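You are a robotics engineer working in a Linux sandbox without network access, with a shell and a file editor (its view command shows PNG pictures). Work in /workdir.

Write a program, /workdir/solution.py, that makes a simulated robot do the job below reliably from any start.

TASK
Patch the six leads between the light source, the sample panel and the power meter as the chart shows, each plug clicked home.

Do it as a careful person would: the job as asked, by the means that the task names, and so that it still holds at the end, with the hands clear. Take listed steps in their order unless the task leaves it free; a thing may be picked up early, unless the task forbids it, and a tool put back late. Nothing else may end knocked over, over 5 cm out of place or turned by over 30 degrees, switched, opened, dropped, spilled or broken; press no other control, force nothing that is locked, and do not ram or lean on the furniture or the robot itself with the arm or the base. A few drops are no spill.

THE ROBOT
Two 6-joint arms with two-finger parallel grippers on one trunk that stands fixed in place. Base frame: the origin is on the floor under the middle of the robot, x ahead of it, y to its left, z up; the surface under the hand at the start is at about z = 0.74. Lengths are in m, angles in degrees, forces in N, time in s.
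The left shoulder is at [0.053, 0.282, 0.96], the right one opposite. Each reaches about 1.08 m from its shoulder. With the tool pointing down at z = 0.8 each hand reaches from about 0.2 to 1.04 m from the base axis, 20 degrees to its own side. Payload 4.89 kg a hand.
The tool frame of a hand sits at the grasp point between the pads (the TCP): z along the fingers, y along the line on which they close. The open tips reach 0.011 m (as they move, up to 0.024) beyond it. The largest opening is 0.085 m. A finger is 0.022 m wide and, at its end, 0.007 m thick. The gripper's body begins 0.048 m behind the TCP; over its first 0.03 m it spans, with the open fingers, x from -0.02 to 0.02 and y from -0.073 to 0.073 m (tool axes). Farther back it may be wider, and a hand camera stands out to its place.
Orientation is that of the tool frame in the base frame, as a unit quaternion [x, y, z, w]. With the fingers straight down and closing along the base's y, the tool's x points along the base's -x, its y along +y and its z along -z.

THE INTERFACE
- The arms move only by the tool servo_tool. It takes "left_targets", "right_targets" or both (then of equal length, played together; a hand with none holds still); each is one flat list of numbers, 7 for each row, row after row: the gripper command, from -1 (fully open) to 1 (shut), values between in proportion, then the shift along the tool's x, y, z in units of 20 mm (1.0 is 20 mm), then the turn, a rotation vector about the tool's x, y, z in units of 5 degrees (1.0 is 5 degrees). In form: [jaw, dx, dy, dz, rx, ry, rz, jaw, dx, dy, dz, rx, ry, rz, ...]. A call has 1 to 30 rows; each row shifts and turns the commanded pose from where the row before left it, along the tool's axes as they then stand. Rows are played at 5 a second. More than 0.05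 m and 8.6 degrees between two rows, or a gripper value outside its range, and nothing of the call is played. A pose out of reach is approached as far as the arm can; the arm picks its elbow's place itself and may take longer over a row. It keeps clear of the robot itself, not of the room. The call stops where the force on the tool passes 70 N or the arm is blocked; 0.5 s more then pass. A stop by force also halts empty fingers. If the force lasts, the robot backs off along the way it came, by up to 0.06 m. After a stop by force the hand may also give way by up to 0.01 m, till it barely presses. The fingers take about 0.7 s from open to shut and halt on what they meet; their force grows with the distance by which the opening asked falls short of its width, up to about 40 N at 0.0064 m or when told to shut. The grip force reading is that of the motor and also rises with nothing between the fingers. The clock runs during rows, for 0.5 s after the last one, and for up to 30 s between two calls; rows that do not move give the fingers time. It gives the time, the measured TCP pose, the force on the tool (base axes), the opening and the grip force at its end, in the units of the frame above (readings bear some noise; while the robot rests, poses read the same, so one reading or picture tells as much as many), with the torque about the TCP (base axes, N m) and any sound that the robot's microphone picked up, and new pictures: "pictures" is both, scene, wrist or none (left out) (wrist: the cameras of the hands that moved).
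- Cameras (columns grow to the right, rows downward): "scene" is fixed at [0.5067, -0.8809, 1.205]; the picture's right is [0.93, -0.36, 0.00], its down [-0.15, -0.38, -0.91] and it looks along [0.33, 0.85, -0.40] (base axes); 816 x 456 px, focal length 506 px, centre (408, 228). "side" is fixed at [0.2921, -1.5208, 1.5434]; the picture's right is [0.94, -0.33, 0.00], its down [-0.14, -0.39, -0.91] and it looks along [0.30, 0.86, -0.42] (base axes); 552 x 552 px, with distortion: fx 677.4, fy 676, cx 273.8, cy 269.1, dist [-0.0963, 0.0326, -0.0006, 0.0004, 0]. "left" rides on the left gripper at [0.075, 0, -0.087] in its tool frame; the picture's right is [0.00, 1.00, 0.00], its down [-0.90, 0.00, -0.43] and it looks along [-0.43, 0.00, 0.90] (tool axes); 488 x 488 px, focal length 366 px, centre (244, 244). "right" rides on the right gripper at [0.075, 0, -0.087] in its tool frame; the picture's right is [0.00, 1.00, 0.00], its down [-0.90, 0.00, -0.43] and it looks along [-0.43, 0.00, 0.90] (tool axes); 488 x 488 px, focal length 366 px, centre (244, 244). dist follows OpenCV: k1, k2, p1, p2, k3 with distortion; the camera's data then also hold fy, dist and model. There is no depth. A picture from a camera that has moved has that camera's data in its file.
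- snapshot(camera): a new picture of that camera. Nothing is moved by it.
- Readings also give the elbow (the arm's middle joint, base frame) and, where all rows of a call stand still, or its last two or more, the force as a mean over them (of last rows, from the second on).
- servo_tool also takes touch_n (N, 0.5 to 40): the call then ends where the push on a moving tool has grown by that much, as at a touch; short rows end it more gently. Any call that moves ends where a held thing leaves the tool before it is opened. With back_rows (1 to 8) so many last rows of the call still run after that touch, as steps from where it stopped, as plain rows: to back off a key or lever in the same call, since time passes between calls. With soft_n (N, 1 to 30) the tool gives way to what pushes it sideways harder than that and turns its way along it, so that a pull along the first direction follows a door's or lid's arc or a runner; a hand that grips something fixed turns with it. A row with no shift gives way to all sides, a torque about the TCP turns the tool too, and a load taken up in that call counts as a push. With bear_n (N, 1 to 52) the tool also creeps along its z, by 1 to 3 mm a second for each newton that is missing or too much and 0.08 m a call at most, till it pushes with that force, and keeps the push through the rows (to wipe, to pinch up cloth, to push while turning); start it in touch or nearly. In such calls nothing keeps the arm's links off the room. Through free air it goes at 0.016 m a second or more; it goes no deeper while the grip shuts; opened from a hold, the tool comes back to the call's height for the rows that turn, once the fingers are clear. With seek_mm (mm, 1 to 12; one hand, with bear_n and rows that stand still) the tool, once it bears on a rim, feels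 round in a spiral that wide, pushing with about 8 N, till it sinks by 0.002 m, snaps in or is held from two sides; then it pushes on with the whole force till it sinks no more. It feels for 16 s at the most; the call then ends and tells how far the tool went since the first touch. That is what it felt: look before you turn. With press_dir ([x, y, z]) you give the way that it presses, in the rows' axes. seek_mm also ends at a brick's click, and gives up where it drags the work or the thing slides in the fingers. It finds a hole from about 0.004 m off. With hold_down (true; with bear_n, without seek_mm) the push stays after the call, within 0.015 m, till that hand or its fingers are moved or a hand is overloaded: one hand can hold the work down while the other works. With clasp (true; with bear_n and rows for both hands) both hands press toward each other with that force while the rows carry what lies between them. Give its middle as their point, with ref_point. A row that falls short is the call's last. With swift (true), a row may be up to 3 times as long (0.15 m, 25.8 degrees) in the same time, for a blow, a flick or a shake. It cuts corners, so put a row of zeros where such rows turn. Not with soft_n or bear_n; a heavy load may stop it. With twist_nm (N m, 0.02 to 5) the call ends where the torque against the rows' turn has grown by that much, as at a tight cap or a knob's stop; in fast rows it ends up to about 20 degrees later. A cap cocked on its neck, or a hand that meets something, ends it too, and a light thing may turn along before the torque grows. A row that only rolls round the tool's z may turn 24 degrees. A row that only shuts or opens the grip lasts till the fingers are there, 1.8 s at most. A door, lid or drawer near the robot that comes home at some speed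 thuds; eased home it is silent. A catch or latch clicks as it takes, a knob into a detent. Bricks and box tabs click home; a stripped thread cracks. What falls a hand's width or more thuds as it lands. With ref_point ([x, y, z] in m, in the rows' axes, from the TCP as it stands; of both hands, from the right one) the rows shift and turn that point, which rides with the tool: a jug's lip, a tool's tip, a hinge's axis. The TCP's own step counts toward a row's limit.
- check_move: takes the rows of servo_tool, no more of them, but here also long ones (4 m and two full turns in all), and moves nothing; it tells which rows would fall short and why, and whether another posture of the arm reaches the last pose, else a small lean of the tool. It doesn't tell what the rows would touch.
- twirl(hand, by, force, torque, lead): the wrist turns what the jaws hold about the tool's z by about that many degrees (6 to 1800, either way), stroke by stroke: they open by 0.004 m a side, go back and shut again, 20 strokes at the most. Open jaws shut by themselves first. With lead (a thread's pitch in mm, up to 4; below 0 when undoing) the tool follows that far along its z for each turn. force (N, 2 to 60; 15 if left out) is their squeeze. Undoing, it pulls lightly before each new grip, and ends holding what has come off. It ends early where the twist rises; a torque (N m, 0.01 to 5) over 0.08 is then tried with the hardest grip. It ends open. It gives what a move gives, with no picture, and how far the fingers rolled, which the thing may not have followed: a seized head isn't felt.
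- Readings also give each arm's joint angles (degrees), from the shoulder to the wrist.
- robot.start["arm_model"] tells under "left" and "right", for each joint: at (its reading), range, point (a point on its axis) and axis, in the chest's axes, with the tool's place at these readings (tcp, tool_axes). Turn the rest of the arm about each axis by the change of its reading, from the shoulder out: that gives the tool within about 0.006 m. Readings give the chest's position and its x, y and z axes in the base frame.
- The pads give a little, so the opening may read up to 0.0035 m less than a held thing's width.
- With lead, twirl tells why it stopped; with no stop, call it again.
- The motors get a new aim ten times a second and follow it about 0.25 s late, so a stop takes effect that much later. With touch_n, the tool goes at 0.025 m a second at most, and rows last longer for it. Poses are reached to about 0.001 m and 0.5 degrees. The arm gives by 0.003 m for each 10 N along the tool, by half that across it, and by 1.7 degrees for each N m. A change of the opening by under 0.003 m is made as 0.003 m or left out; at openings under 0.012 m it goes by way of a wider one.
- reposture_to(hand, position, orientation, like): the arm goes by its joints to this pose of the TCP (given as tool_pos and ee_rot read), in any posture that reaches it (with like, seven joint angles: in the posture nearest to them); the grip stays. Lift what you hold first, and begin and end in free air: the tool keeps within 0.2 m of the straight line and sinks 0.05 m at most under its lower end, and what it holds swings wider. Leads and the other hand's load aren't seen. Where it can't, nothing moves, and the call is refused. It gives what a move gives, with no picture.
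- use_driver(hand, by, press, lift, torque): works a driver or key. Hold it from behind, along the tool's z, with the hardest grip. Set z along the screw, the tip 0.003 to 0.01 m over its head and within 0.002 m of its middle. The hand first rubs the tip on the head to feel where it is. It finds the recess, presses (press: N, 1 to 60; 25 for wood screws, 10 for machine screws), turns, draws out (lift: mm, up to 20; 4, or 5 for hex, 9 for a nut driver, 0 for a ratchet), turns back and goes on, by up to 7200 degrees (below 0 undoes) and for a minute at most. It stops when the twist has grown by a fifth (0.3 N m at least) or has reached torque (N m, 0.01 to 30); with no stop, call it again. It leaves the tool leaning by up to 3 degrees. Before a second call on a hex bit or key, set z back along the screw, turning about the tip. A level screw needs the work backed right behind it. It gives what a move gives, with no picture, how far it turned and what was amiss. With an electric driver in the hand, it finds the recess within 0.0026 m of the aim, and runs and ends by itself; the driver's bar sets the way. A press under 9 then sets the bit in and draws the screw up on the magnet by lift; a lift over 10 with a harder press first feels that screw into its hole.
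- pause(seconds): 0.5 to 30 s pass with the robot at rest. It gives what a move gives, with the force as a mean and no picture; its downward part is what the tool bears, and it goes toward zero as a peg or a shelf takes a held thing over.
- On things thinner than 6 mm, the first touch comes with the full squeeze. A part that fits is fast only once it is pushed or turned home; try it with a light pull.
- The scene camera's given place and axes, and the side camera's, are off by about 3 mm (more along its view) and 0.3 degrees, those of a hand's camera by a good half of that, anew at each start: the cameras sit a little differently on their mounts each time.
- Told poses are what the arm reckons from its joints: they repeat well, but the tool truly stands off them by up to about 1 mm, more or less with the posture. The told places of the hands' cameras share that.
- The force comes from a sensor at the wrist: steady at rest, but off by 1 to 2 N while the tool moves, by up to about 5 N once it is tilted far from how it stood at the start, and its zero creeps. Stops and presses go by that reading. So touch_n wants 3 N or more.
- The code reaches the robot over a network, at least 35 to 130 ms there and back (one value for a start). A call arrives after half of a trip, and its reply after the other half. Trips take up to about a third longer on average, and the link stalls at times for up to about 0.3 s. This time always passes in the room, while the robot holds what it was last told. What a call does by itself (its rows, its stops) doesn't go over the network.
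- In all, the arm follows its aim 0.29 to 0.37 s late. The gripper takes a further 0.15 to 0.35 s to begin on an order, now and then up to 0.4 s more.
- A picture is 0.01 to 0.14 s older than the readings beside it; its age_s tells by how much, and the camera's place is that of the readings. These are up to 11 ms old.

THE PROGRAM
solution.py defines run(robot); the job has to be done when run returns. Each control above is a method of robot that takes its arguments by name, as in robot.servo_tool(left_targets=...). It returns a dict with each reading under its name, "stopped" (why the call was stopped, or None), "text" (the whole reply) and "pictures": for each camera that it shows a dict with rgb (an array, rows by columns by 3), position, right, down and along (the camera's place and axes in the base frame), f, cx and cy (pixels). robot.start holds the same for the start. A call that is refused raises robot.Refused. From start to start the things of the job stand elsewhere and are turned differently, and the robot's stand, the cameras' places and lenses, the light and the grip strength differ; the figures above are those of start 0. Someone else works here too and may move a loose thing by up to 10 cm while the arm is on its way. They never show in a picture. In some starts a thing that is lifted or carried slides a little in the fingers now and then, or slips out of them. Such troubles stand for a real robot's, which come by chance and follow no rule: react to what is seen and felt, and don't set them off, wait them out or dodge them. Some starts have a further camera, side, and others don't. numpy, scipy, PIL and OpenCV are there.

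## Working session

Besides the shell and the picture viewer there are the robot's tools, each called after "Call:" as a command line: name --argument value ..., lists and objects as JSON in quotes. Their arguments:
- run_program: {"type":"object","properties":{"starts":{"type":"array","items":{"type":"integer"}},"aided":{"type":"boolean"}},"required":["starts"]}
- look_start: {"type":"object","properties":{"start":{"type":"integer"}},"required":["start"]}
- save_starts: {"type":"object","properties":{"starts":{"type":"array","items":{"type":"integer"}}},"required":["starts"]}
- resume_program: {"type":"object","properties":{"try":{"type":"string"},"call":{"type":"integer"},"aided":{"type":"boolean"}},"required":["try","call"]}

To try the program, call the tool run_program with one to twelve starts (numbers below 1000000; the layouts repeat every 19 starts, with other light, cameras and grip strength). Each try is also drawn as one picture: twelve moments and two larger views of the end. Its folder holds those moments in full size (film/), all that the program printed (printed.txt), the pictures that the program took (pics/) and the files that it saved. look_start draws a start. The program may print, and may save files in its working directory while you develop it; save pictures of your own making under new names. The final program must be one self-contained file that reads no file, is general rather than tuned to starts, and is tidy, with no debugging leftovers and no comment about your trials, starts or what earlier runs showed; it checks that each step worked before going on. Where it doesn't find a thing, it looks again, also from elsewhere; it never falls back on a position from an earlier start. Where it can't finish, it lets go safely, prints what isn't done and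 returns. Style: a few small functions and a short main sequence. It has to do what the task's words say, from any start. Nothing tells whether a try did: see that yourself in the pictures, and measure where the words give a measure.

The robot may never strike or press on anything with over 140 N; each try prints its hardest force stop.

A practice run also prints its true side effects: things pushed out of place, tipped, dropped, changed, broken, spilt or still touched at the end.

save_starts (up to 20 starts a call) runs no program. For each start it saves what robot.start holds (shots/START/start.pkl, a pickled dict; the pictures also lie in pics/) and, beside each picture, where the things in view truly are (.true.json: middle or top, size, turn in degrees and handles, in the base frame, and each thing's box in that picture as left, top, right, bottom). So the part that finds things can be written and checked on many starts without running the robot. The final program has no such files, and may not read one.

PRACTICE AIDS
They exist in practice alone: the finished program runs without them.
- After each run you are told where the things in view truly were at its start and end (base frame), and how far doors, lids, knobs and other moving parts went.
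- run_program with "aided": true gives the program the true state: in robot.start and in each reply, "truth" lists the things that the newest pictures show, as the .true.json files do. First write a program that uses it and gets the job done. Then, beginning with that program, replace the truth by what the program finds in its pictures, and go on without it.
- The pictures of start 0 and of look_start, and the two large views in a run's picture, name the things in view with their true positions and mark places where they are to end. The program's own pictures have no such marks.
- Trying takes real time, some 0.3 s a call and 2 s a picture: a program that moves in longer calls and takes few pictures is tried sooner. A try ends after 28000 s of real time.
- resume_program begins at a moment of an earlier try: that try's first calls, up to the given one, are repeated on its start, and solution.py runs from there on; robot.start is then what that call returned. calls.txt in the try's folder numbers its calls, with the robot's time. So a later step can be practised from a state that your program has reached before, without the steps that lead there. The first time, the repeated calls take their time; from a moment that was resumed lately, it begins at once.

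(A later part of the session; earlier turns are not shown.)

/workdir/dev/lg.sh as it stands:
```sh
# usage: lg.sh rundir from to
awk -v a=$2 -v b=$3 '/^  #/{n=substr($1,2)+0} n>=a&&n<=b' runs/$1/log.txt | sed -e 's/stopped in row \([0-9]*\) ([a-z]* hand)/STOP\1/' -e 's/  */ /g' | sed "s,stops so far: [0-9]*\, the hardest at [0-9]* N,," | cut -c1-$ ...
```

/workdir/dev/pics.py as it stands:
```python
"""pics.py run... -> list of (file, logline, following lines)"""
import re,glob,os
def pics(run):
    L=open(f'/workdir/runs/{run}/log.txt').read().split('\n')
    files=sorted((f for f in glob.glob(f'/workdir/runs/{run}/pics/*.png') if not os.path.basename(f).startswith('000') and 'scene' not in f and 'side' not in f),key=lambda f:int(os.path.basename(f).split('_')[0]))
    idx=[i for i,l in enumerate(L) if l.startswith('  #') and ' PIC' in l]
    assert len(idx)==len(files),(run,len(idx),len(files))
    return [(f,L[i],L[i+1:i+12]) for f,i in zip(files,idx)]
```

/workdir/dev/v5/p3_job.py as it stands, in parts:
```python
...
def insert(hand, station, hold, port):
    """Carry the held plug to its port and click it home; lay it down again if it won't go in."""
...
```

Call:
run_program --starts '[19,20,40,41,42,43,44,46,47,48,50,51]' --aided true

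```text
start 19: the program ran to its end; ended at 1568 s after 682 calls; force stops 1, the hardest at 70 N; side effects: none; picture: runs/017_start19/film.png
truly, at the start (base frame, m): yellow test lead middle [0.669, 0.237, 0.742]; yellow test plug middle [0.682, 0.036, 0.745], turned -172.0 degrees; yellow test plug middle [0.705, 0.105, 0.745], turned -172.0 degrees; orange test lead middle [0.804, -0.302, 0.743]; orange test plug middle [0.814, -0.108, 0.745], turned -8.0 degrees; orange test plug middle [0.837, -0.176, 0.745], turned -8.0 degrees; purple test lead middle [0.878, 0.256, 0.742]; purple test plug middle [0.831, 0.065, 0.745], turned 170.0 degrees; purple test plug middle [0.874, 0.123, 0.745], turned 170.0 degrees; green test lead middle [0.789, -0.448, 0.742]; green test plug middle [0.751, -0.252, 0.745], turned 7.0 degrees; green test plug middle [0.791, -0.313, 0.745], turned 7.0 degrees; red test lead middle [0.759, 0.072, 0.742]; red test plug middle [0.69, -0.114, 0.745], turned 164.0 degrees; red test plug middle [0.739, -0.061, 0.745], turned 164.0 degrees; blue test lead middle [0.673, -0.422, 0.742]
truly, at the end (base frame, m): yellow test lead middle [0.75, 0.053, 0.756]; yellow test plug middle [0.886, 0.206, 0.786], turned -90.0 degrees; yellow test plug middle [0.886, -0.078, 0.786], turned -90.0 degrees; orange test lead middle [0.81, -0.038, 0.755]; orange test plug middle [0.811, 0.112, 0.747], turned -97.0 degrees; orange test plug middle [0.886, 0.01, 0.786], turned -90.0 degrees; purple test lead middle [0.76, 0.014, 0.752]; purple test plug middle [0.886, -0.166, 0.786], turned -91.0 degrees; purple test plug middle [0.885, 0.118, 0.786], turned -91.0 degrees; green test lead middle [0.754, -0.212, 0.756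]; green test plug middle [0.886, -0.034, 0.786], turned -90.0 degrees; green test plug middle [0.886, -0.362, 0.786], turned -90.0 degrees; red test lead middle [0.744, -0.252, 0.755]; red test plug middle [0.885, -0.405, 0.786], turned -92.0 degrees; red test plug middle [0.886, -0.122, 0.786], turned -90.0 degrees; blue test lead middle [0.725, -0.273, 0.754]
Not patched: B

start 20: the program ran to its end; ended at 763 s after 277 calls; force stops 0; side effects: none; picture: runs/017_start20/film.png
truly, at the start (base frame, m): yellow test lead middle [0.677, 0.296, 0.742]; yellow test plug middle [0.627, 0.096, 0.745], turned 172.0 degrees; yellow test plug middle [0.672, 0.165, 0.745], turned 173.0 degrees; orange test lead middle [0.705, -0.241, 0.744]; orange test plug middle [0.781, -0.069, 0.745], turned -28.0 degrees; orange test plug middle [0.779, -0.141, 0.745], turned -28.0 degrees; purple test lead middle [0.796, 0.255, 0.742]; purple test plug middle [0.782, 0.058, 0.745], turned 180.0 degrees; purple test plug middle [0.814, 0.123, 0.745], turned 180.0 degrees; green test lead middle [0.729, -0.324, 0.742]; green test plug middle [0.672, -0.133, 0.745], turned 12.0 degrees; green test plug middle [0.717, -0.19, 0.745], turned 12.0 degrees; red test lead middle [0.69, 0.232, 0.743]; red test plug middle [0.702, 0.039, 0.745], turned -171.0 degrees; red test plug middle [0.726, 0.095, 0.745], turned -172.0 degrees; blue test lead middle [0.69, -0.427, 0.742]
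truly, at the end (base frame, m): yellow test lead middle [0.758, 0.055, 0.769]; yellow test plug middle [0.836, -0.029, 0.786], turned -90.0 degrees; yellow test plug middle [0.836, 0.255, 0.786], turned -89.0 degrees; orange test lead middle [0.721, 0.074, 0.755]; orange test plug middle [0.836, 0.212, 0.786], turned -90.0 degrees; orange test plug middle [0.835, 0.059, 0.786], turned -89.0 degrees; purple test lead middle [0.736, 0.041, 0.764]; purple test plug middle [0.836, -0.117, 0.786], turned -90.0 degrees; purple test plug middle [0.836, 0.167, 0.786], turned -90.0 degrees; green test lead middle [0.704, -0.162, 0.753]; green test plug middle [0.836, 0.016, 0.786], turned -90.0 degrees; green test plug middle [0.835, -0.312, 0.786], turned -90.0 degrees; red test lead middle [0.768, -0.128, 0.777]; red test plug middle [0.835, -0.356, 0.786], turned -90.0 degrees; red test plug middle [0.835, -0.073, 0.786], turned -89.0 degrees; blue test lead middle [0.687, -0.183, 0.755]
All six leads are patched.

start 40: the program ran to its end; ended at 889 s after 323 calls; force stops 0; side effects: none; picture: runs/017_start40/film.png
truly, at the start (base frame, m): yellow test lead middle [0.661, 0.162, 0.742]; yellow test plug middle [0.623, -0.035, 0.745], turned 173.0 degrees; yellow test plug middle [0.663, 0.025, 0.745], turned 173.0 degrees; orange test lead middle [0.774, -0.401, 0.742]; orange test plug middle [0.821, -0.212, 0.745], turned -35.0 degrees; orange test plug middle [0.811, -0.283, 0.745], turned -35.0 degrees; purple test lead middle [0.77, 0.08, 0.742]; purple test plug middle [0.732, -0.114, 0.745], turned 174.0 degrees; purple test plug middle [0.771, -0.053, 0.745], turned 174.0 degrees; green test lead middle [0.667, -0.464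, 0.742]; green test plug middle [0.711, -0.27, 0.745], turned -17.0 degrees; green test plug middle [0.723, -0.341, 0.745], turned -17.0 degrees; red test lead middle [0.732, 0.24, 0.742]; red test plug middle [0.718, 0.041, 0.745], turned -180.0 degrees; red test plug middle [0.75, 0.106, 0.745], turned -180.0 degrees; blue test lead middle [0.629, -0.382, 0.742]
truly, at the end (base frame, m): yellow test lead middle [0.724, 0.014, 0.756]; yellow test plug middle [0.836, 0.205, 0.786], turned -90.0 degrees; yellow test plug middle [0.836, -0.079, 0.786], turned -90.0 degrees; orange test lead middle [0.751, -0.015, 0.76]; orange test plug middle [0.836, 0.161, 0.786], turned -90.0 degrees; orange test plug middle [0.835, 0.01, 0.786], turned -91.0 degrees; purple test lead middle [0.777, -0.01, 0.762]; purple test plug middle [0.835, -0.166, 0.786], turned -90.0 degrees; purple test plug middle [0.835, 0.118, 0.787], turned -90.0 degrees; green test lead middle [0.724, -0.184, 0.756]; green test plug middle [0.835, -0.362, 0.786], turned -90.0 degrees; green test plug middle [0.836, -0.034, 0.786], turned -90.0 degrees; red test lead middle [0.74, -0.199, 0.762]; red test plug middle [0.835, -0.122, 0.786], turned -90.0 degrees; red test plug middle [0.835, -0.406, 0.785], turned -90.0 degrees; blue test lead middle [0.701, -0.27, 0.753]
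All six leads are patched.

start 41: the program ran to its end; ended at 1087 s after 411 calls; force stops 1, the hardest at 70 N; side effects: none; picture: runs/017_start41/film.png
truly, at the start (base frame, m): yellow test lead middle [0.565, 0.093, 0.662]; yellow test plug middle [0.628, -0.044, 0.745], turned -159.0 degrees; yellow test plug middle [0.627, 0.031, 0.746], turned -137.0 degrees; orange test lead middle [0.763, -0.52, 0.742]; orange test plug middle [0.794, -0.325, 0.745], turned -13.0 degrees; orange test plug middle [0.81, -0.396, 0.745], turned -13.0 degrees; purple test lead middle [0.769, 0.085, 0.742]; purple test plug middle [0.772, -0.112, 0.745], turned -165.0 degrees; purple test plug middle [0.786, -0.041, 0.745], turned -165.0 degrees; green test lead middle [0.699, -0.424, 0.742]; green test plug middle [0.712, -0.225, 0.745], turned -19.0 degrees; green test plug middle [0.721, -0.297, 0.745], turned -19.0 degrees; red test lead middle [0.724, 0.116, 0.742]; red test plug middle [0.703, -0.082, 0.745], turned 178.0 degrees; red test plug middle [0.737, -0.019, 0.745], turned 178.0 degrees; blue test lead middle [0.607, -0.465, 0.741]
truly, at the end (base frame, m): yellow test lead middle [0.72, -0.036, 0.757]; yellow test plug middle [0.835, -0.129, 0.786], turned -88.0 degrees; yellow test plug middle [0.836, 0.155, 0.786], turned -89.0 degrees; orange test lead middle [0.711, -0.02, 0.76]; orange test plug middle [0.835, -0.04, 0.786], turned -90.0 degrees; orange test plug middle [0.836, 0.111, 0.786], turned 90.0 degrees; purple test lead middle [0.75, -0.125, 0.747]; purple test plug middle [0.732, -0.166, 0.746], turned -140.0 degrees; purple test plug middle [0.835, -0.216, 0.786], turned -92.0 degrees; green test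 lead middle [0.758, -0.293, 0.758]; green test plug middle [0.835, -0.412, 0.786], turned -90.0 degrees; green test plug middle [0.835, -0.084, 0.786], turned -89.0 degrees; red test lead middle [0.727, -0.258, 0.756]; red test plug middle [0.835, -0.456, 0.786], turned -91.0 degrees; red test plug middle [0.835, -0.172, 0.785], turned -90.0 degrees; blue test lead middle [0.699, -0.381, 0.754]
Not patched: C

start 42: the program ran to its end; ended at 945 s after 338 calls; force stops 0; side effects: none; picture: runs/017_start42/film.png
truly, at the start (base frame, m): yellow test lead middle [0.688, 0.266, 0.742]; yellow test plug middle [0.67, 0.065, 0.745], turned 179.0 degrees; yellow test plug middle [0.703, 0.129, 0.745], turned 179.0 degrees; orange test lead middle [0.834, -0.287, 0.745]; orange test plug middle [0.85, -0.094, 0.745], turned -7.0 degrees; orange test plug middle [0.874, -0.162, 0.745], turned -7.0 degrees; purple test lead middle [0.84, 0.154, 0.742]; purple test plug middle [0.793, -0.028, 0.745], turned 155.0 degrees; purple test plug middle [0.85, 0.017, 0.745], turned 155.0 degrees; green test lead middle [0.86, -0.446, 0.742]; green test plug middle [0.83, -0.249, 0.745], turned 5.0 degrees; green test plug middle [0.867, -0.311, 0.745], turned 5.0 degrees; red test lead middle [0.746, 0.258, 0.742]; red test plug middle [0.744, 0.059, 0.745], turned -177.0 degrees; red test plug middle [0.772, 0.126, 0.745], turned -177.0 degrees; blue test lead middle [0.628, -0.36, 0.702]
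truly, at the end (base frame, m): yellow test lead middle [0.763, 0.015, 0.755]; yellow test plug middle [0.886, 0.205, 0.786], turned -89.0 degrees; yellow test plug middle [0.886, -0.078, 0.786], turned -90.0 degrees; orange test lead middle [0.763, 0.025, 0.758]; orange test plug middle [0.886, 0.161, 0.786], turned -90.0 degrees; orange test plug middle [0.886, 0.01, 0.786], turned -90.0 degrees; purple test lead middle [0.747, -0.005, 0.755]; purple test plug middle [0.885, -0.166, 0.786], turned -90.0 degrees; purple test plug middle [0.886, 0.117, 0.786], turned -90.0 degrees; green test lead middle [0.751, -0.214, 0.753]; green test plug middle [0.886, -0.034, 0.786], turned -90.0 degrees; green test plug middle [0.885, -0.362, 0.786], turned -90.0 degrees; red test lead middle [0.777, -0.206, 0.766]; red test plug middle [0.885, -0.122, 0.786], turned -90.0 degrees; red test plug middle [0.885, -0.406, 0.786], turned -90.0 degrees; blue test lead middle [0.724, -0.262, 0.755]
All six leads are patched.

start 43: the program ran to its end; ended at 831 s after 317 calls; force stops 0; side effects: none; picture: runs/017_start43/film.png
truly, at the start (base frame, m): yellow test lead middle [0.669, 0.296, 0.743]; yellow test plug middle [0.646, 0.096, 0.745], turned 177.0 degrees; yellow test plug middle [0.682, 0.159, 0.745], turned 176.0 degrees; orange test lead middle [0.705, -0.352, 0.743]; orange test plug middle [0.796, -0.178, 0.745], turned -31.0 degrees; orange test plug middle [0.791, -0.249, 0.745], turned -32.0 degrees; purple test lead middle [0.767, 0.179, 0.742]; purple test plug middle [0.742, -0.017, 0.745], turned -177.0 degrees; purple test plug middle [0.771, 0.049, 0.745], turned -177.0 degrees; green test lead middle [0.741, -0.226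, 0.744]; green test plug middle [0.645, -0.057, 0.745], turned 26.0 degrees; green test plug middle [0.702, -0.102, 0.745], turned 26.0 degrees; red test lead middle [0.699, 0.214, 0.742]; red test plug middle [0.708, 0.015, 0.745], turned -173.0 degrees; red test plug middle [0.733, 0.084, 0.745], turned -173.0 degrees; blue test lead middle [0.619, -0.381, 0.742]
truly, at the end (base frame, m): yellow test lead middle [0.695, 0.129, 0.761]; yellow test plug middle [0.836, -0.028, 0.786], turned -90.0 degrees; yellow test plug middle [0.836, 0.255, 0.786], turned -90.0 degrees; orange test lead middle [0.781, 0.013, 0.776]; orange test plug middle [0.835, 0.211, 0.786], turned -88.0 degrees; orange test plug middle [0.835, 0.059, 0.786], turned -88.0 degrees; purple test lead middle [0.793, 0.067, 0.768]; purple test plug middle [0.835, -0.116, 0.786], turned -90.0 degrees; purple test plug middle [0.836, 0.167, 0.786], turned -90.0 degrees; green test lead middle [0.793, -0.143, 0.78]; green test plug middle [0.836, 0.016, 0.786], turned -90.0 degrees; green test plug middle [0.835, -0.312, 0.786], turned -90.0 degrees; red test lead middle [0.713, -0.163, 0.764]; red test plug middle [0.835, -0.356, 0.786], turned -90.0 degrees; red test plug middle [0.835, -0.072, 0.786], turned -91.0 degrees; blue test lead middle [0.75, -0.193, 0.761]
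All six leads are patched.

start 44: the program ran to its end; ended at 885 s after 333 calls; force stops 0; side effects: none; picture: runs/017_start44/film.png
truly, at the start (base frame, m): yellow test lead middle [0.687, 0.117, 0.742]; yellow test plug middle [0.664, -0.083, 0.745], turned 178.0 degrees; yellow test plug middle [0.699, -0.019, 0.745], turned 178.0 degrees; orange test lead middle [0.801, -0.39, 0.742]; orange test plug middle [0.782, -0.193, 0.745], turned 1.0 degrees; orange test plug middle [0.816, -0.258, 0.745], turned 1.0 degrees; purple test lead middle [0.827, 0.127, 0.742]; purple test plug middle [0.817, -0.07, 0.745], turned -179.0 degrees; purple test plug middle [0.848, -0.004, 0.745], turned -179.0 degrees; green test lead middle [0.737, -0.417, 0.742]; green test plug middle [0.7, -0.221, 0.745], turned -5.0 degrees; green test plug middle [0.726, -0.289, 0.745], turned -5.0 degrees; red test lead middle [0.799, 0.016, 0.744]; red test plug middle [0.826, -0.167, 0.745], turned 173.0 degrees; red test plug middle [0.866, -0.106, 0.745], turned 173.0 degrees; blue test lead middle [0.683, -0.544, 0.742]
truly, at the end (base frame, m): yellow test lead middle [0.739, -0.032, 0.752]; yellow test plug middle [0.885, -0.178, 0.786], turned -90.0 degrees; yellow test plug middle [0.886, 0.105, 0.786], turned -90.0 degrees; orange test lead middle [0.768, -0.097, 0.757]; orange test plug middle [0.886, 0.061, 0.786], turned -90.0 degrees; orange test plug middle [0.886, -0.09, 0.786], turned -90.0 degrees; purple test lead middle [0.76, -0.15, 0.755]; purple test plug middle [0.885, -0.267, 0.786], turned -90.0 degrees; purple test plug middle [0.886, 0.018, 0.786], turned -90.0 degrees; green test lead middle [0.783, -0.302, 0.763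]; green test plug middle [0.885, -0.134, 0.786], turned -90.0 degrees; green test plug middle [0.885, -0.462, 0.786], turned -90.0 degrees; red test lead middle [0.793, -0.332, 0.756]; red test plug middle [0.884, -0.222, 0.785], turned -90.0 degrees; red test plug middle [0.885, -0.507, 0.786], turned -90.0 degrees; blue test lead middle [0.773, -0.329, 0.775]
All six leads are patched.

start 46: the program ran to its end; ended at 819 s after 316 calls; force stops 0; side effects: none; picture: runs/017_start46/film.png
truly, at the start (base frame, m): yellow test lead middle [0.565, 0.04, 0.662]; yellow test plug middle [0.627, -0.098, 0.745], turned -160.0 degrees; yellow test plug middle [0.627, -0.022, 0.746], turned -137.0 degrees; orange test lead middle [0.794, -0.344, 0.742]; orange test plug middle [0.763, -0.158, 0.745], turned 20.0 degrees; orange test plug middle [0.815, -0.208, 0.745], turned 20.0 degrees; purple test lead middle [0.717, 0.11, 0.742]; purple test plug middle [0.795, -0.072, 0.745], turned -153.0 degrees; purple test plug middle [0.794, 0.001, 0.745], turned -153.0 degrees; green test lead middle [0.697, -0.392, 0.742]; green test plug middle [0.71, -0.197, 0.745], turned -25.0 degrees; green test plug middle [0.711, -0.269, 0.745], turned -25.0 degrees; red test lead middle [0.65, 0.191, 0.742]; red test plug middle [0.735, 0.01, 0.745], turned -151.0 degrees; red test plug middle [0.731, 0.083, 0.745], turned -151.0 degrees; blue test lead middle [0.648, -0.43, 0.742]
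truly, at the end (base frame, m): yellow test lead middle [0.699, 0.061, 0.758]; yellow test plug middle [0.835, -0.079, 0.786], turned -89.0 degrees; yellow test plug middle [0.836, 0.205, 0.786], turned -90.0 degrees; orange test lead middle [0.743, -0.011, 0.763]; orange test plug middle [0.836, 0.161, 0.786], turned -90.0 degrees; orange test plug middle [0.836, 0.01, 0.786], turned -90.0 degrees; purple test lead middle [0.724, -0.046, 0.758]; purple test plug middle [0.835, -0.166, 0.786], turned -90.0 degrees; purple test plug middle [0.836, 0.117, 0.786], turned -90.0 degrees; green test lead middle [0.699, -0.214, 0.755]; green test plug middle [0.836, -0.034, 0.786], turned -90.0 degrees; green test plug middle [0.835, -0.362, 0.786], turned -90.0 degrees; red test lead middle [0.754, -0.187, 0.768]; red test plug middle [0.836, -0.122, 0.786], turned -90.0 degrees; red test plug middle [0.835, -0.406, 0.786], turned -90.0 degrees; blue test lead middle [0.741, -0.294, 0.766]
All six leads are patched.

start 47: the program ran to its end; ended at 1338 s after 514 calls; force stops 0; side effects: none; picture: runs/017_start47/film.png
truly, at the start (base frame, m): yellow test lead middle [0.591, -0.072, 0.689]; yellow test plug middle [0.621, -0.19, 0.745], turned 172.0 degrees; yellow test plug middle [0.661, -0.13, 0.745], turned 172.0 degrees; orange test lead middle [0.703, -0.528, 0.743]; orange test plug middle [0.777, -0.346, 0.745], turned -27.0 degrees; orange test plug middle [0.776, -0.415, 0.745], turned -27.0 degrees; purple test lead middle [0.684, 0.11, 0.743]; purple test plug middle [0.792, -0.055, 0.745], turned -144.0 degrees; purple test plug middle [0.78, 0.016, 0.745], turned -147.0 degrees; green test lead middle [0.771, -0.379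, 0.742]; green test plug middle [0.773, -0.183, 0.745], turned -3.0 degrees; green test plug middle [0.801, -0.25, 0.745], turned -3.0 degrees; red test lead middle [0.716, 0.144, 0.742]; red test plug middle [0.669, -0.051, 0.745], turned 171.0 degrees; red test plug middle [0.711, 0.01, 0.745], turned 175.0 degrees; blue test lead middle [0.656, -0.56, 0.743]
truly, at the end (base frame, m): yellow test lead middle [0.705, -0.029, 0.759]; yellow test plug middle [0.836, 0.106, 0.786], turned -90.0 degrees; yellow test plug middle [0.835, -0.178, 0.786], turned -91.0 degrees; orange test lead middle [0.766, -0.12, 0.765]; orange test plug middle [0.836, -0.09, 0.786], turned -90.0 degrees; orange test plug middle [0.835, 0.061, 0.786], turned -89.0 degrees; purple test lead middle [0.727, -0.076, 0.755]; purple test plug middle [0.835, -0.266, 0.786], turned -91.0 degrees; purple test plug middle [0.836, 0.018, 0.786], turned -90.0 degrees; green test lead middle [0.739, -0.339, 0.76]; green test plug middle [0.835, -0.462, 0.786], turned -90.0 degrees; green test plug middle [0.835, -0.134, 0.786], turned -90.0 degrees; red test lead middle [0.734, -0.331, 0.762]; red test plug middle [0.835, -0.222, 0.786], turned -91.0 degrees; red test plug middle [0.835, -0.506, 0.786], turned -90.0 degrees; blue test lead middle [0.78, -0.278, 0.761]
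All six leads are patched.

start 48: the program ran to its end; ended at 693 s after 256 calls; force stops 0; side effects: none; picture: runs/017_start48/film.png
truly, at the start (base frame, m): yellow test lead middle [0.626, 0.14, 0.742]; yellow test plug middle [0.613, -0.061, 0.745], turned -180.0 degrees; yellow test plug middle [0.645, 0.004, 0.745], turned -180.0 degrees; orange test lead middle [0.708, -0.379, 0.742]; orange test plug middle [0.763, -0.195, 0.745], turned -18.0 degrees; orange test plug middle [0.774, -0.259, 0.745], turned -21.0 degrees; purple test lead middle [0.765, 0.103, 0.742]; purple test plug middle [0.808, -0.09, 0.745], turned -164.0 degrees; purple test plug middle [0.82, -0.019, 0.745], turned -164.0 degrees; green test lead middle [0.626, -0.289, 0.742]; green test plug middle [0.655, -0.092, 0.745], turned -12.0 degrees; green test plug middle [0.672, -0.162, 0.745], turned -12.0 degrees; red test lead middle [0.696, 0.189, 0.742]; red test plug middle [0.726, -0.008, 0.745], turned -167.0 degrees; red test plug middle [0.743, 0.062, 0.745], turned -167.0 degrees; blue test lead middle [0.663, -0.462, 0.742]
truly, at the end (base frame, m): yellow test lead middle [0.688, 0.07, 0.753]; yellow test plug middle [0.835, -0.078, 0.786], turned -90.0 degrees; yellow test plug middle [0.836, 0.205, 0.786], turned -90.0 degrees; orange test lead middle [0.741, -0.005, 0.759]; orange test plug middle [0.836, 0.161, 0.786], turned -90.0 degrees; orange test plug middle [0.836, 0.01, 0.786], turned -90.0 degrees; purple test lead middle [0.732, -0.033, 0.753]; purple test plug middle [0.836, 0.117, 0.786], turned -90.0 degrees; purple test plug middle [0.835, -0.166, 0.786], turned -90.0 degrees; green test lead middle [0.698, -0.206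, 0.755]; green test plug middle [0.836, -0.034, 0.786], turned -90.0 degrees; green test plug middle [0.835, -0.362, 0.786], turned -90.0 degrees; red test lead middle [0.704, -0.257, 0.756]; red test plug middle [0.835, -0.122, 0.786], turned -90.0 degrees; red test plug middle [0.835, -0.406, 0.786], turned -91.0 degrees; blue test lead middle [0.681, -0.246, 0.757]
All six leads are patched.

start 50: the program ran to its end; ended at 688 s after 252 calls; force stops 0; side effects: none; picture: runs/017_start50/film.png
truly, at the start (base frame, m): yellow test lead middle [0.625, 0.041, 0.692]; yellow test plug middle [0.688, -0.123, 0.745], turned -162.0 degrees; yellow test plug middle [0.694, -0.051, 0.745], turned -147.0 degrees; orange test lead middle [0.864, -0.422, 0.742]; orange test plug middle [0.846, -0.226, 0.745], turned 1.0 degrees; orange test plug middle [0.879, -0.29, 0.745], turned 1.0 degrees; purple test lead middle [0.833, 0.047, 0.742]; purple test plug middle [0.75, -0.132, 0.745], turned 159.0 degrees; purple test plug middle [0.803, -0.082, 0.745], turned 159.0 degrees; green test lead middle [0.7, -0.434, 0.742]; green test plug middle [0.757, -0.244, 0.745], turned -22.0 degrees; green test plug middle [0.764, -0.315, 0.745], turned -22.0 degrees; red test lead middle [0.697, 0.195, 0.742]; red test plug middle [0.777, 0.012, 0.745], turned -153.0 degrees; red test plug middle [0.775, 0.084, 0.745], turned -152.0 degrees; blue test lead middle [0.644, -0.45, 0.738]
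truly, at the end (base frame, m): yellow test lead middle [0.745, -0.016, 0.755]; yellow test plug middle [0.886, -0.128, 0.786], turned -90.0 degrees; yellow test plug middle [0.886, 0.156, 0.786], turned -90.0 degrees; orange test lead middle [0.773, -0.029, 0.755]; orange test plug middle [0.886, 0.112, 0.786], turned -90.0 degrees; orange test plug middle [0.886, -0.04, 0.786], turned -90.0 degrees; purple test lead middle [0.769, -0.058, 0.756]; purple test plug middle [0.886, -0.216, 0.786], turned -90.0 degrees; purple test plug middle [0.886, 0.068, 0.786], turned -90.0 degrees; green test lead middle [0.775, -0.234, 0.758]; green test plug middle [0.886, -0.412, 0.786], turned -90.0 degrees; green test plug middle [0.885, -0.084, 0.785], turned -90.0 degrees; red test lead middle [0.781, -0.247, 0.762]; red test plug middle [0.886, -0.172, 0.786], turned -90.0 degrees; red test plug middle [0.886, -0.456, 0.786], turned -90.0 degrees; blue test lead middle [0.766, -0.295, 0.755]
All six leads are patched.

start 51: the program ran to its end; ended at 1595 s after 695 calls; force stops 0; side effects: wl red a on the floor; wl red b on the floor; picture: runs/017_start51/film.png
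truly, at the start (base frame, m): yellow test lead middle [0.662, 0.134, 0.742]; yellow test plug middle [0.679, -0.067, 0.745], turned -171.0 degrees; yellow test plug middle [0.701, 0.002, 0.745], turned -171.0 degrees; orange test lead middle [0.777, -0.368, 0.742]; orange test plug middle [0.854, -0.188, 0.745], turned -27.0 degrees; orange test plug middle [0.854, -0.258, 0.745], turned -27.0 degrees; purple test lead middle [0.804, 0.166, 0.743]; purple test plug middle [0.86, -0.024, 0.745], turned -159.0 degrees; purple test plug middle [0.866, 0.051, 0.745], turned -163.0 degrees; green test lead middle [0.763, -0.353, 0.743]; green test plug middle [0.72, -0.155, 0.745], turned 9.0 degrees; green test plug middle [0.758, -0.226, 0.745], turned -6.0 degrees; red test lead middle [0.788, 0.226, 0.742]; red test plug middle [0.759, 0.026, 0.745], turned -179.0 degrees; red test plug middle [0.795, 0.096, 0.745], turned 178.0 degrees; blue test lead middle [0.682, -0.403, 0.742]
truly, at the end (base frame, m): yellow test lead middle [0.736, 0.019, 0.755]; yellow test plug middle [0.886, -0.128, 0.786], turned -90.0 degrees; yellow test plug middle [0.886, 0.156, 0.786], turned -90.0 degrees; orange test lead middle [0.783, -0.265, 0.766]; orange test plug middle [0.885, -0.041, 0.786], turned -88.0 degrees; orange test plug middle [0.792, -0.467, 0.749], turned 93.0 degrees; purple test lead middle [0.768, -0.029, 0.755]; purple test plug middle [0.885, -0.215, 0.786], turned -92.0 degrees; purple test plug middle [0.886, 0.068, 0.786], turned -90.0 degrees; green test lead middle [0.805, -0.261, 0.769]; green test plug middle [0.886, -0.084, 0.786], turned -90.0 degrees; green test plug middle [0.886, -0.412, 0.786], turned -90.0 degrees; red test lead middle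 [0.422, -0.234, 0.003]; red test plug middle [0.578, -0.054, 0.005], turned -166.0 degrees; red test plug middle [0.184, -0.399, 0.005], turned -54.0 degrees; blue test lead middle [0.766, -0.388, 0.753]
Not patched: B, 2 OUT, Z
```

```bash
cd /workdir; python3 dev/jx.py -a 017_start51 | cut -c1-150 | head -60
```

```text
== 017_start51: 44 jobs, t=1595.1, Not patched: B, 2 OUT, Z
  #10 purple C l (0.87,0.05,-72) boot/15 g8.0
  #21 purple C l (0.83,0.05,-76) OK
  #37 purple 3IN r (0.86,-0.03,-61) housing/12 g15.2 relay
  #51 purple 3IN r (0.83,-0.04,-52) OK
  #67 orange 1IN r (0.85,-0.26,62) housing/-12 g15.2 relay
  #80 orange 1IN r (0.83,-0.37,65) g17.9
  #89 orange B l (0.85,-0.19,62) nose/-24 g0.0
  #99 orange B l (0.86,-0.19,55) nose/-27 g0.0
  #108 orange 1IN r cable46/-3 g1.9
  #118 orange 1IN r (0.83,-0.23,49) OK
  #134 orange B r (0.84,-0.37,64) housing/-3 g10.6 roll
  #150 orange B r (0.80,-0.32,-25) g10.6 roll
  #166 orange B r (0.80,-0.33,-33) g10.6 roll
  #182 orange B r (0.80,-0.32,-27) boot g8.4
  #192 orange B r (0.82,-0.31,-20) g10.6 roll
  #208 orange B r (0.80,-0.32,-26) nose g7.6
  #218 orange B r (0.81,-0.33,-28) g10.6 roll
  #234 orange B r (0.80,-0.34,-32) g10.6 roll
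  #250 blue 3OUT r (0.68,-0.20,88) OK
  #266 blue X r (0.70,-0.26,97) draw OK
  #284 yellow 2IN r (0.68,-0.07,-81) OK
  #300 yellow A l (0.70,-0.00,-63) OK
  #317 green 1OUT r (0.72,-0.15,102) OK
  #335 green Y r (0.75,-0.13,103 X) nose g11.8
  #346 green Y r (0.70,-0.08,116 X) nose g11.8
  #356 green Y r (0.69,-0.04,116) draw OK
  #374 red 2OUT r (0.77,-0.04,-23 X) boot g1.5 [seen 2/3]
  #387 red 2OUT r (0.78,-0.04,1 X) boot g8.4 thud [seen 1/3]
  #400 orange B r (0.80,-0.33,-35) nose g7.6 [seen 1/3]
  #413 orange B r (0.78,-0.35,-35) g10.6 roll [seen 1/3]
  #432 orange B r (0.78,-0.41,10) g10.6 roll [seen 1/3]
  #451 orange B r (0.79,-0.41,8) g10.6 roll [seen 1/3]
  #470 orange B r (0.80,-0.45,-2) g10.6 roll [seen 1/3]
  #489 orange B r (0.79,-0.47,-13) g10.6 roll [seen 1/3]
  #508 orange B r (0.79,-0.45,2) boot g8.0 [seen 1/3]
  #521 orange B r (0.81,-0.44,8) g10.6 roll [seen 1/3]
  #540 orange B r (0.79,-0.47,-4) boot g8.4 [seen 1/3]
  #553 orange B r (0.81,-0.46,-2) g10.6 roll [seen 1/3]
  #572 orange B r (0.80,-0.49,-8) g11.0 roll [seen 1/3]
  #591 orange B r (0.79,-0.48,-3) nose g7.6 [seen 1/3]
  #604 orange B r (0.81,-0.49,-10) g10.6 roll [seen 1/3]
  #623 orange B r (0.79,-0.48,-2) boot g8.4 [seen 1/3]
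  #636 orange B r (0.80,-0.49,-9) boot g8.4 [seen 1/3]
  #649 orange B r (0.81,-0.47,-6) g10.6 roll [seen 1/3] inspect B 0.0 0.0 inspect 2 OUT 0.0 0.0 inspect Z 0.0 0.0 [seen 1/3] inspect B 0.0 0.0 inspect
```

```bash
cd /workdir; python3 dev/jx.py 017_start19 017_start41 | cut -c1-170; cat dev/sheet3.py
```

```text
== 017_start19: 46 jobs, t=1567.6, Not patched: B
  #168 green Y r (0.79,-0.31,98 X) boot g8.4
  #178 green Y r (0.73,-0.36,109 s0.57 X) boot FORCE#183(70) INTERRUPTED
  #237 orange B l (0.72,-0.13,74) g10.8 roll
  #254 orange B l (0.78,0.00,7) g10.8 roll
  #280 orange B l (0.80,0.01,-0) g10.8 roll
  #296 orange B l (0.79,0.02,-2) g10.8 roll
  #322 orange B l (0.80,0.04,16) g10.8 roll
  #338 orange B l (0.79,0.04,10) g10.8 roll
  #364 orange B l (0.81,0.05,-4) g10.8 roll
  #380 orange B l (0.79,0.06,-9) g10.8 roll
  #406 orange B l (0.80,0.08,14) g10.8 roll
  #422 orange B l (0.79,0.08,7) g10.8 roll
  #438 yellow 2IN r (0.70,0.10,-50 X) boot g7.9
  #506 orange B l (0.81,0.07,-7) g10.8 roll
  #532 orange B l (0.80,0.10,-2) g10.8 roll
  #558 orange B l (0.81,0.09,-2) g10.8 roll
  #584 orange B l (0.80,0.11,0) g10.8 roll
  #610 orange B l (0.81,0.11,0) g10.8 roll
  #636 orange B l (0.80,0.10,-3) g10.8 roll
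  #652 orange B l (0.80,0.10,-7) boot g8.4 inspect B 0.0 0.0 inspect B 0.0 0.0 inspect B 0.0 0.0
== 017_start41: 26 jobs, t=1086.5, Not patched: C
  #44 orange B r (0.81,-0.40,76) housing/-15 g15.1 relay LOST#50 SNAG INTERRUPTED
  #198 purple C r (0.77,-0.11,-70) FORCE#203(70) INTERRUPTED
  #243 red Z r (0.70,-0.08,-85 X) boot g8.4
  #282 purple C r (0.78,-0.11,-56) tug#289(4) tug#290(5) tug#291(6) tug#292(7) tug#293(8) tug#294(10) SNAG
  #302 purple C r (0.73,-0.17,-55 X) nose land10.7
  #327 purple C r (0.73,-0.17,-55 s0.55 X) boot land7.2
  #334 purple C r (0.73,-0.17,-56 X) g13.9 back draw tug#342(7) tug#344(9) tug#345(10) tug#346(11) tug#347(12) SNAG tug#349(14) tug#350(13) tug#351(13) tug#352(12) tug#35
  #363 purple C l (0.73,-0.17,-50 s0.47 X) boot land6.5
  #373 purple C r (0.73,-0.17,-50 s0.52 X) nose land8.0 [seen 0/1] inspect C 0.0 0.0 [seen 0/1] inspect C 0.0 0.0 [seen 0/1] inspect C 0.0 0.0
"""sheet3.py RUN from to scale cols [kinds] : all wrist pictures between log numbers"""
import sys,cv2,numpy as np
sys.path.insert(0,'/workdir/dev')
from pics import pics
run,a,b,sc,cols=sys.argv[1],int(sys.argv[2]),int(sys.argv[3]),float(sys.argv[4]),int(sys.argv[5])
T=[]
for f,l,nx in pics(run):
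    n=int(l.split()[0][1:])
    if a<=n<=b and (len(sys.argv)<7 or any(nx[0].startswith(k) for k in sys.argv[6].split(','))):
        im=cv2.imread(f)
        if len(sys.argv)>7: c=[int(v) for v in sys.argv[7].split(',')]; im=im[c[1]:c[3],c[0]:c[2]]
        im=cv2.resize(im,None,fx=sc,fy=sc,interpolation=cv2.INTER_AREA if sc<1 else cv2.INTER_CUBIC)[::-1,::-1].copy()
        cv2.putText(im,f'#{n} '+nx[0][:12],(2,11),0,.4,(255,255,0),1); T.append(im)
h,w=T[0].shape[:2]; M=np.zeros((-(-len(T)//cols)*h,cols*w,3),np.uint8)
for k,i in enumerate(T): M[k//cols*h:k//cols*h+h,k%cols*w:k%cols*w+w]=i
cv2.imwrite('/workdir/dev/a.png',M)
```

```bash
cd /workdir; python3 dev/sheet3.py 017_start19 195 345 0.62 5 survey,close 0,0,488,330; sh dev/lg.sh 017_start19 238 254 130
```

```text
 #238 t=640.1 r n=12 p=[ 0.5814 -0.5785 1.0289] a=[ 0.1 -0.2 0.1] f=[-0.2 0.6 -1. ] g=85.2  
 #239 t=644.2 l n=17 p=[ 0.7134 -0.139 0.8349] a=[74.2 10.1 -0.2] f=[-0.3 -2.3 -0.4] g=19.7 PIC  
close (0.7151,-0.1319,73.6,0.86,False)
grasp 0.0 0.0
 #240 t=645.6 l n=3 p=[ 0.7137 -0.1359 0.7855] a=[73.7 10.1 0.5] f=[-0.6 -1.6 -0.3] g=19.7  
 #241 t=647.5 l n=1 p=[ 0.7142 -0.1361 0.7656] a=[73.6 10.1 -0.1] f=[-0.2 -1.6 0.8] g=19.7 {'touch_n': 4}  | STOP1: TOUCH 
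touch 0.3
 #242 t=649.3 l n=1 p=[ 0.7132 -0.1351 0.7683] a=[73.6 9.5 -0.1] f=[-0.6 -2.1 -0.7] g=19.7  
 #243 t=650.6 l n=1 p=[ 0.7134 -0.135 0.7685] a=[73.6 9.5 -0.1] f=[-0.4 -2. -0.4] g=10.8  
gap 10.8
roll
 #244 t=651.9 l n=1 p=[ 0.7133 -0.135 0.7685] a=[73.6 9.5 -0.1] f=[-0.4 -1.9 -0.4] g=19.7  
 #245 t=652.8 l n=1 p=[ 0.7136 -0.1349 0.7728] a=[73.6 9.5 -0.1] f=[ 0.1 -0.8 -0.5] g=19.7  
 #246 t=654.3 l n=1 p=[ 0.7136 -0.1349 0.7728] a=[73.6 9.5 -0.1] f=[ 0.3 -0.8 -0.8] g=10.8  
 #247 t=658.2 l n=3 p=[ 0.7136 -0.135 0.85 ] a=[73.6 9.5 -0.1] f=[ 0.1 -2. -1.4] g=10.8 {'touch_n': 9.0}  
 #248 t=664.3 l n=9 p=[ 0.7762 -0.0178 0.8313] a=[-0.1 10. 0.4] f=[-1.1 -1.7 -0.4] g=10.8 {'touch_n': 9.0}  
 #249 t=666.8 l n=6 p=[ 0.7752 -0.0177 0.7921] a=[-0. 10.2 47.9] f=[-2.2 -3.6 -2.2] g=10.8 {'touch_n': 9.0}  
 #250 t=668.9 l n=1 p=[ 0.7761 -0.0173 0.7657] a=[-0.2 9.9 47.9] f=[-1.8 -5. -1.4] g=10.8 {'touch_n': 3}  | STOP1: TOUCH 
 #251 t=669.8 l n=1 p=[ 0.776 -0.0172 0.7678] a=[-0.2 9.9 47.9] f=[-1.6 -5. -2.3] g=10.8  
 #252 t=671.1 l n=1 p=[ 0.776 -0.0172 0.7678] a=[-0. 10.2 47.9] f=[-2.2 -5.1 -2.4] g=15.6  
 #253 t=673.8 l n=10 p=[ 0.7761 -0.0171 0.858 ] a=[ 0.4 10. 0.1] f=[-0.1 -1.5 0.5] g=15.6  
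 #254 t=676.1 l n=8 p=[ 0.7148 -0.0399 1.1098] a=[-0.1 0. -7.8] f=[ 0.2 0.4 -0.7] g=85.2 PIC  
survey r(0.745,-0.073,-153,0.8) o(0.777,0.005,9,0.7) y(0.699,0.100,-49,0.7)
JOB orange B left 0.0 0.0
```

View /workdir/dev/a.png

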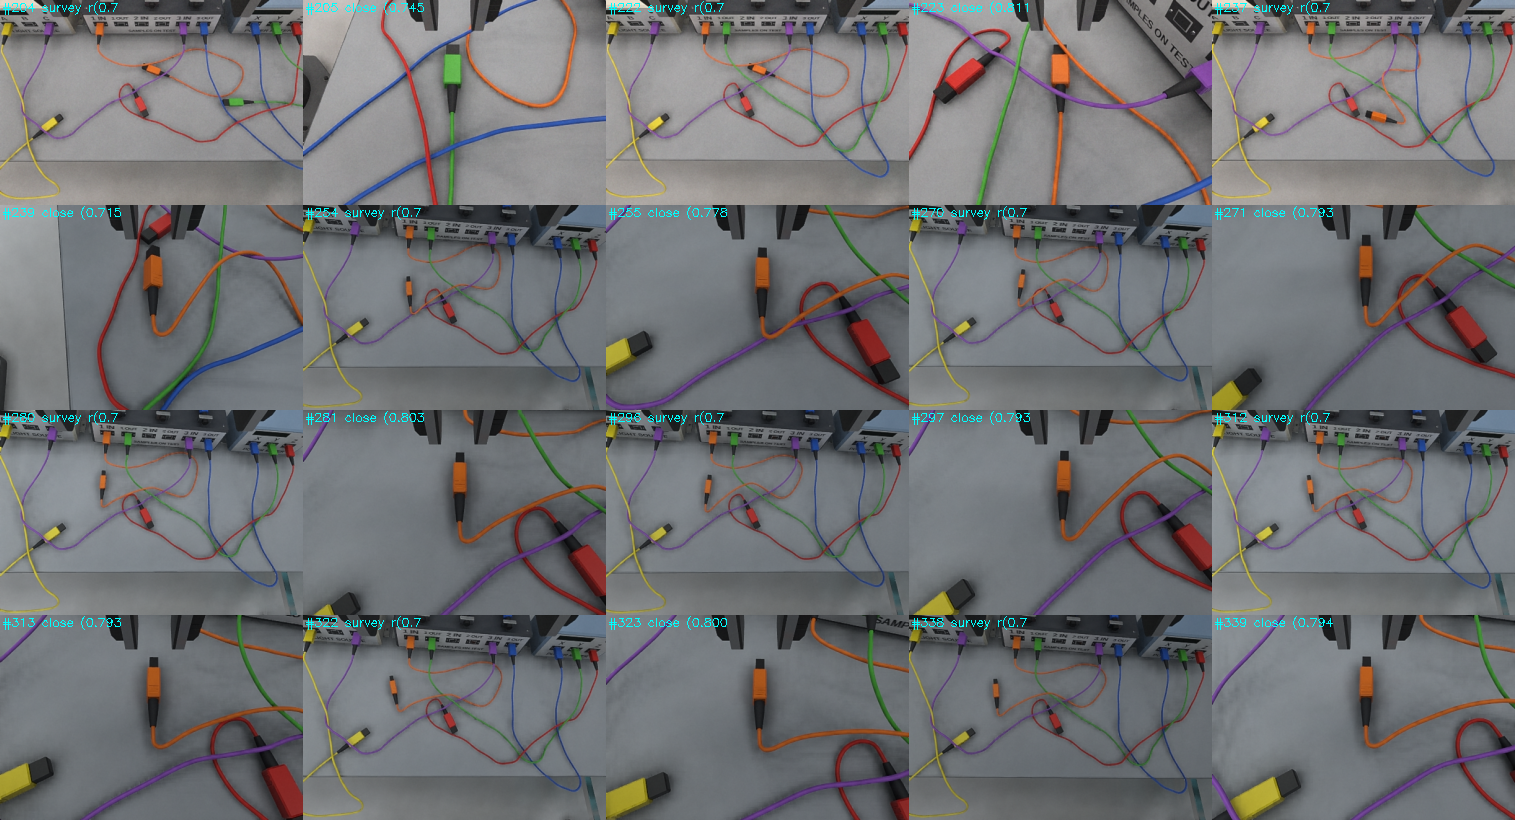

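```bash
cd /workdir; python3 - <<'EOF'
import sys; sys.path.insert(0,'dev')
from pics import pics
print([(int(l.split()[0][1:]),nx[0][:3]) for f,l,nx in pics('017_start51') if 60<int(l.split()[0][1:])<440 and nx[0][:3] in('sur','clo')])
EOF
cat > dev/sn.py <<'EOF'
"""sn.py RUN scale cols crop n n n : chosen wrist pictures"""
import sys,cv2,numpy as np
sys.path.insert(0,'/workdir/dev')
from pics import pics
run,sc,cols=sys.argv[1],float(sys.argv[2]),int(sys.argv[3]); c=[int(v) for v in sys.argv[4].split(',')] if sys.argv[4]!='-' else [0,0,488,488]
P=[(int(l.split()[0][1:]),f,nx) for f,l,nx in pics(run)]; T=[]
for want in map(int,sys.argv[5:]):
    n,f,nx=next(p for p in P if p[0]>=want)
    im=cv2.resize(cv2.imread(f)[c[1]:c[3],c[0]:c[2]],None,fx=sc,fy=sc,interpolation=cv2.INTER_AREA if sc<1 else cv2.INTER_CUBIC)[::-1,::-1].copy()
    cv2.putText(im,f'#{n} '+nx[0][:6],(2,11),0,.45,(255,255,0),1); T.append(im)
h,w=T[0].shape[:2]; M=np.zeros((-(-len(T)//cols)*h,cols*w,3),np.uint8)
for k,i in enumerate(T): M[k//cols*h:k//cols*h+h,k%cols*w:k%cols*w+w]=i
cv2.imwrite('/workdir/dev/a.png',M)
EOF
python3 dev/sn.py 017_start51 0.78 4 0,0,488,310 67 80 81 134 135 150 317 335 356 374 385 387 398 400 489 490
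```

```text
[(67, 'sur'), (68, 'clo'), (80, 'sur'), (81, 'clo'), (89, 'sur'), (91, 'clo'), (99, 'sur'), (100, 'clo'), (108, 'sur'), (118, 'sur'), (119, 'clo'), (134, 'sur'), (135, 'clo'), (150, 'sur'), (151, 'clo'), (166, 'sur'), (167, 'clo'), (182, 'sur'), (183, 'clo'), (192, 'sur'), (193, 'clo'), (208, 'sur'), (209, 'clo'), (218, 'sur'), (219, 'clo'), (234, 'sur'), (235, 'clo'), (250, 'sur'), (251, 'clo'), (266, 'sur'), (267, 'clo'), (284, 'sur'), (285, 'clo'), (300, 'sur'), (302, 'clo'), (317, 'sur'), (319, 'clo'), (335, 'sur'), (336, 'clo'), (346, 'sur'), (347, 'clo'), (356, 'sur'), (357, 'clo'), (374, 'sur'), (375, 'clo'), (387, 'sur'), (388, 'clo'), (400, 'sur'), (401, 'clo'), (413, 'sur'), (414, 'clo'), (432, 'sur'), (433, 'clo')]
```

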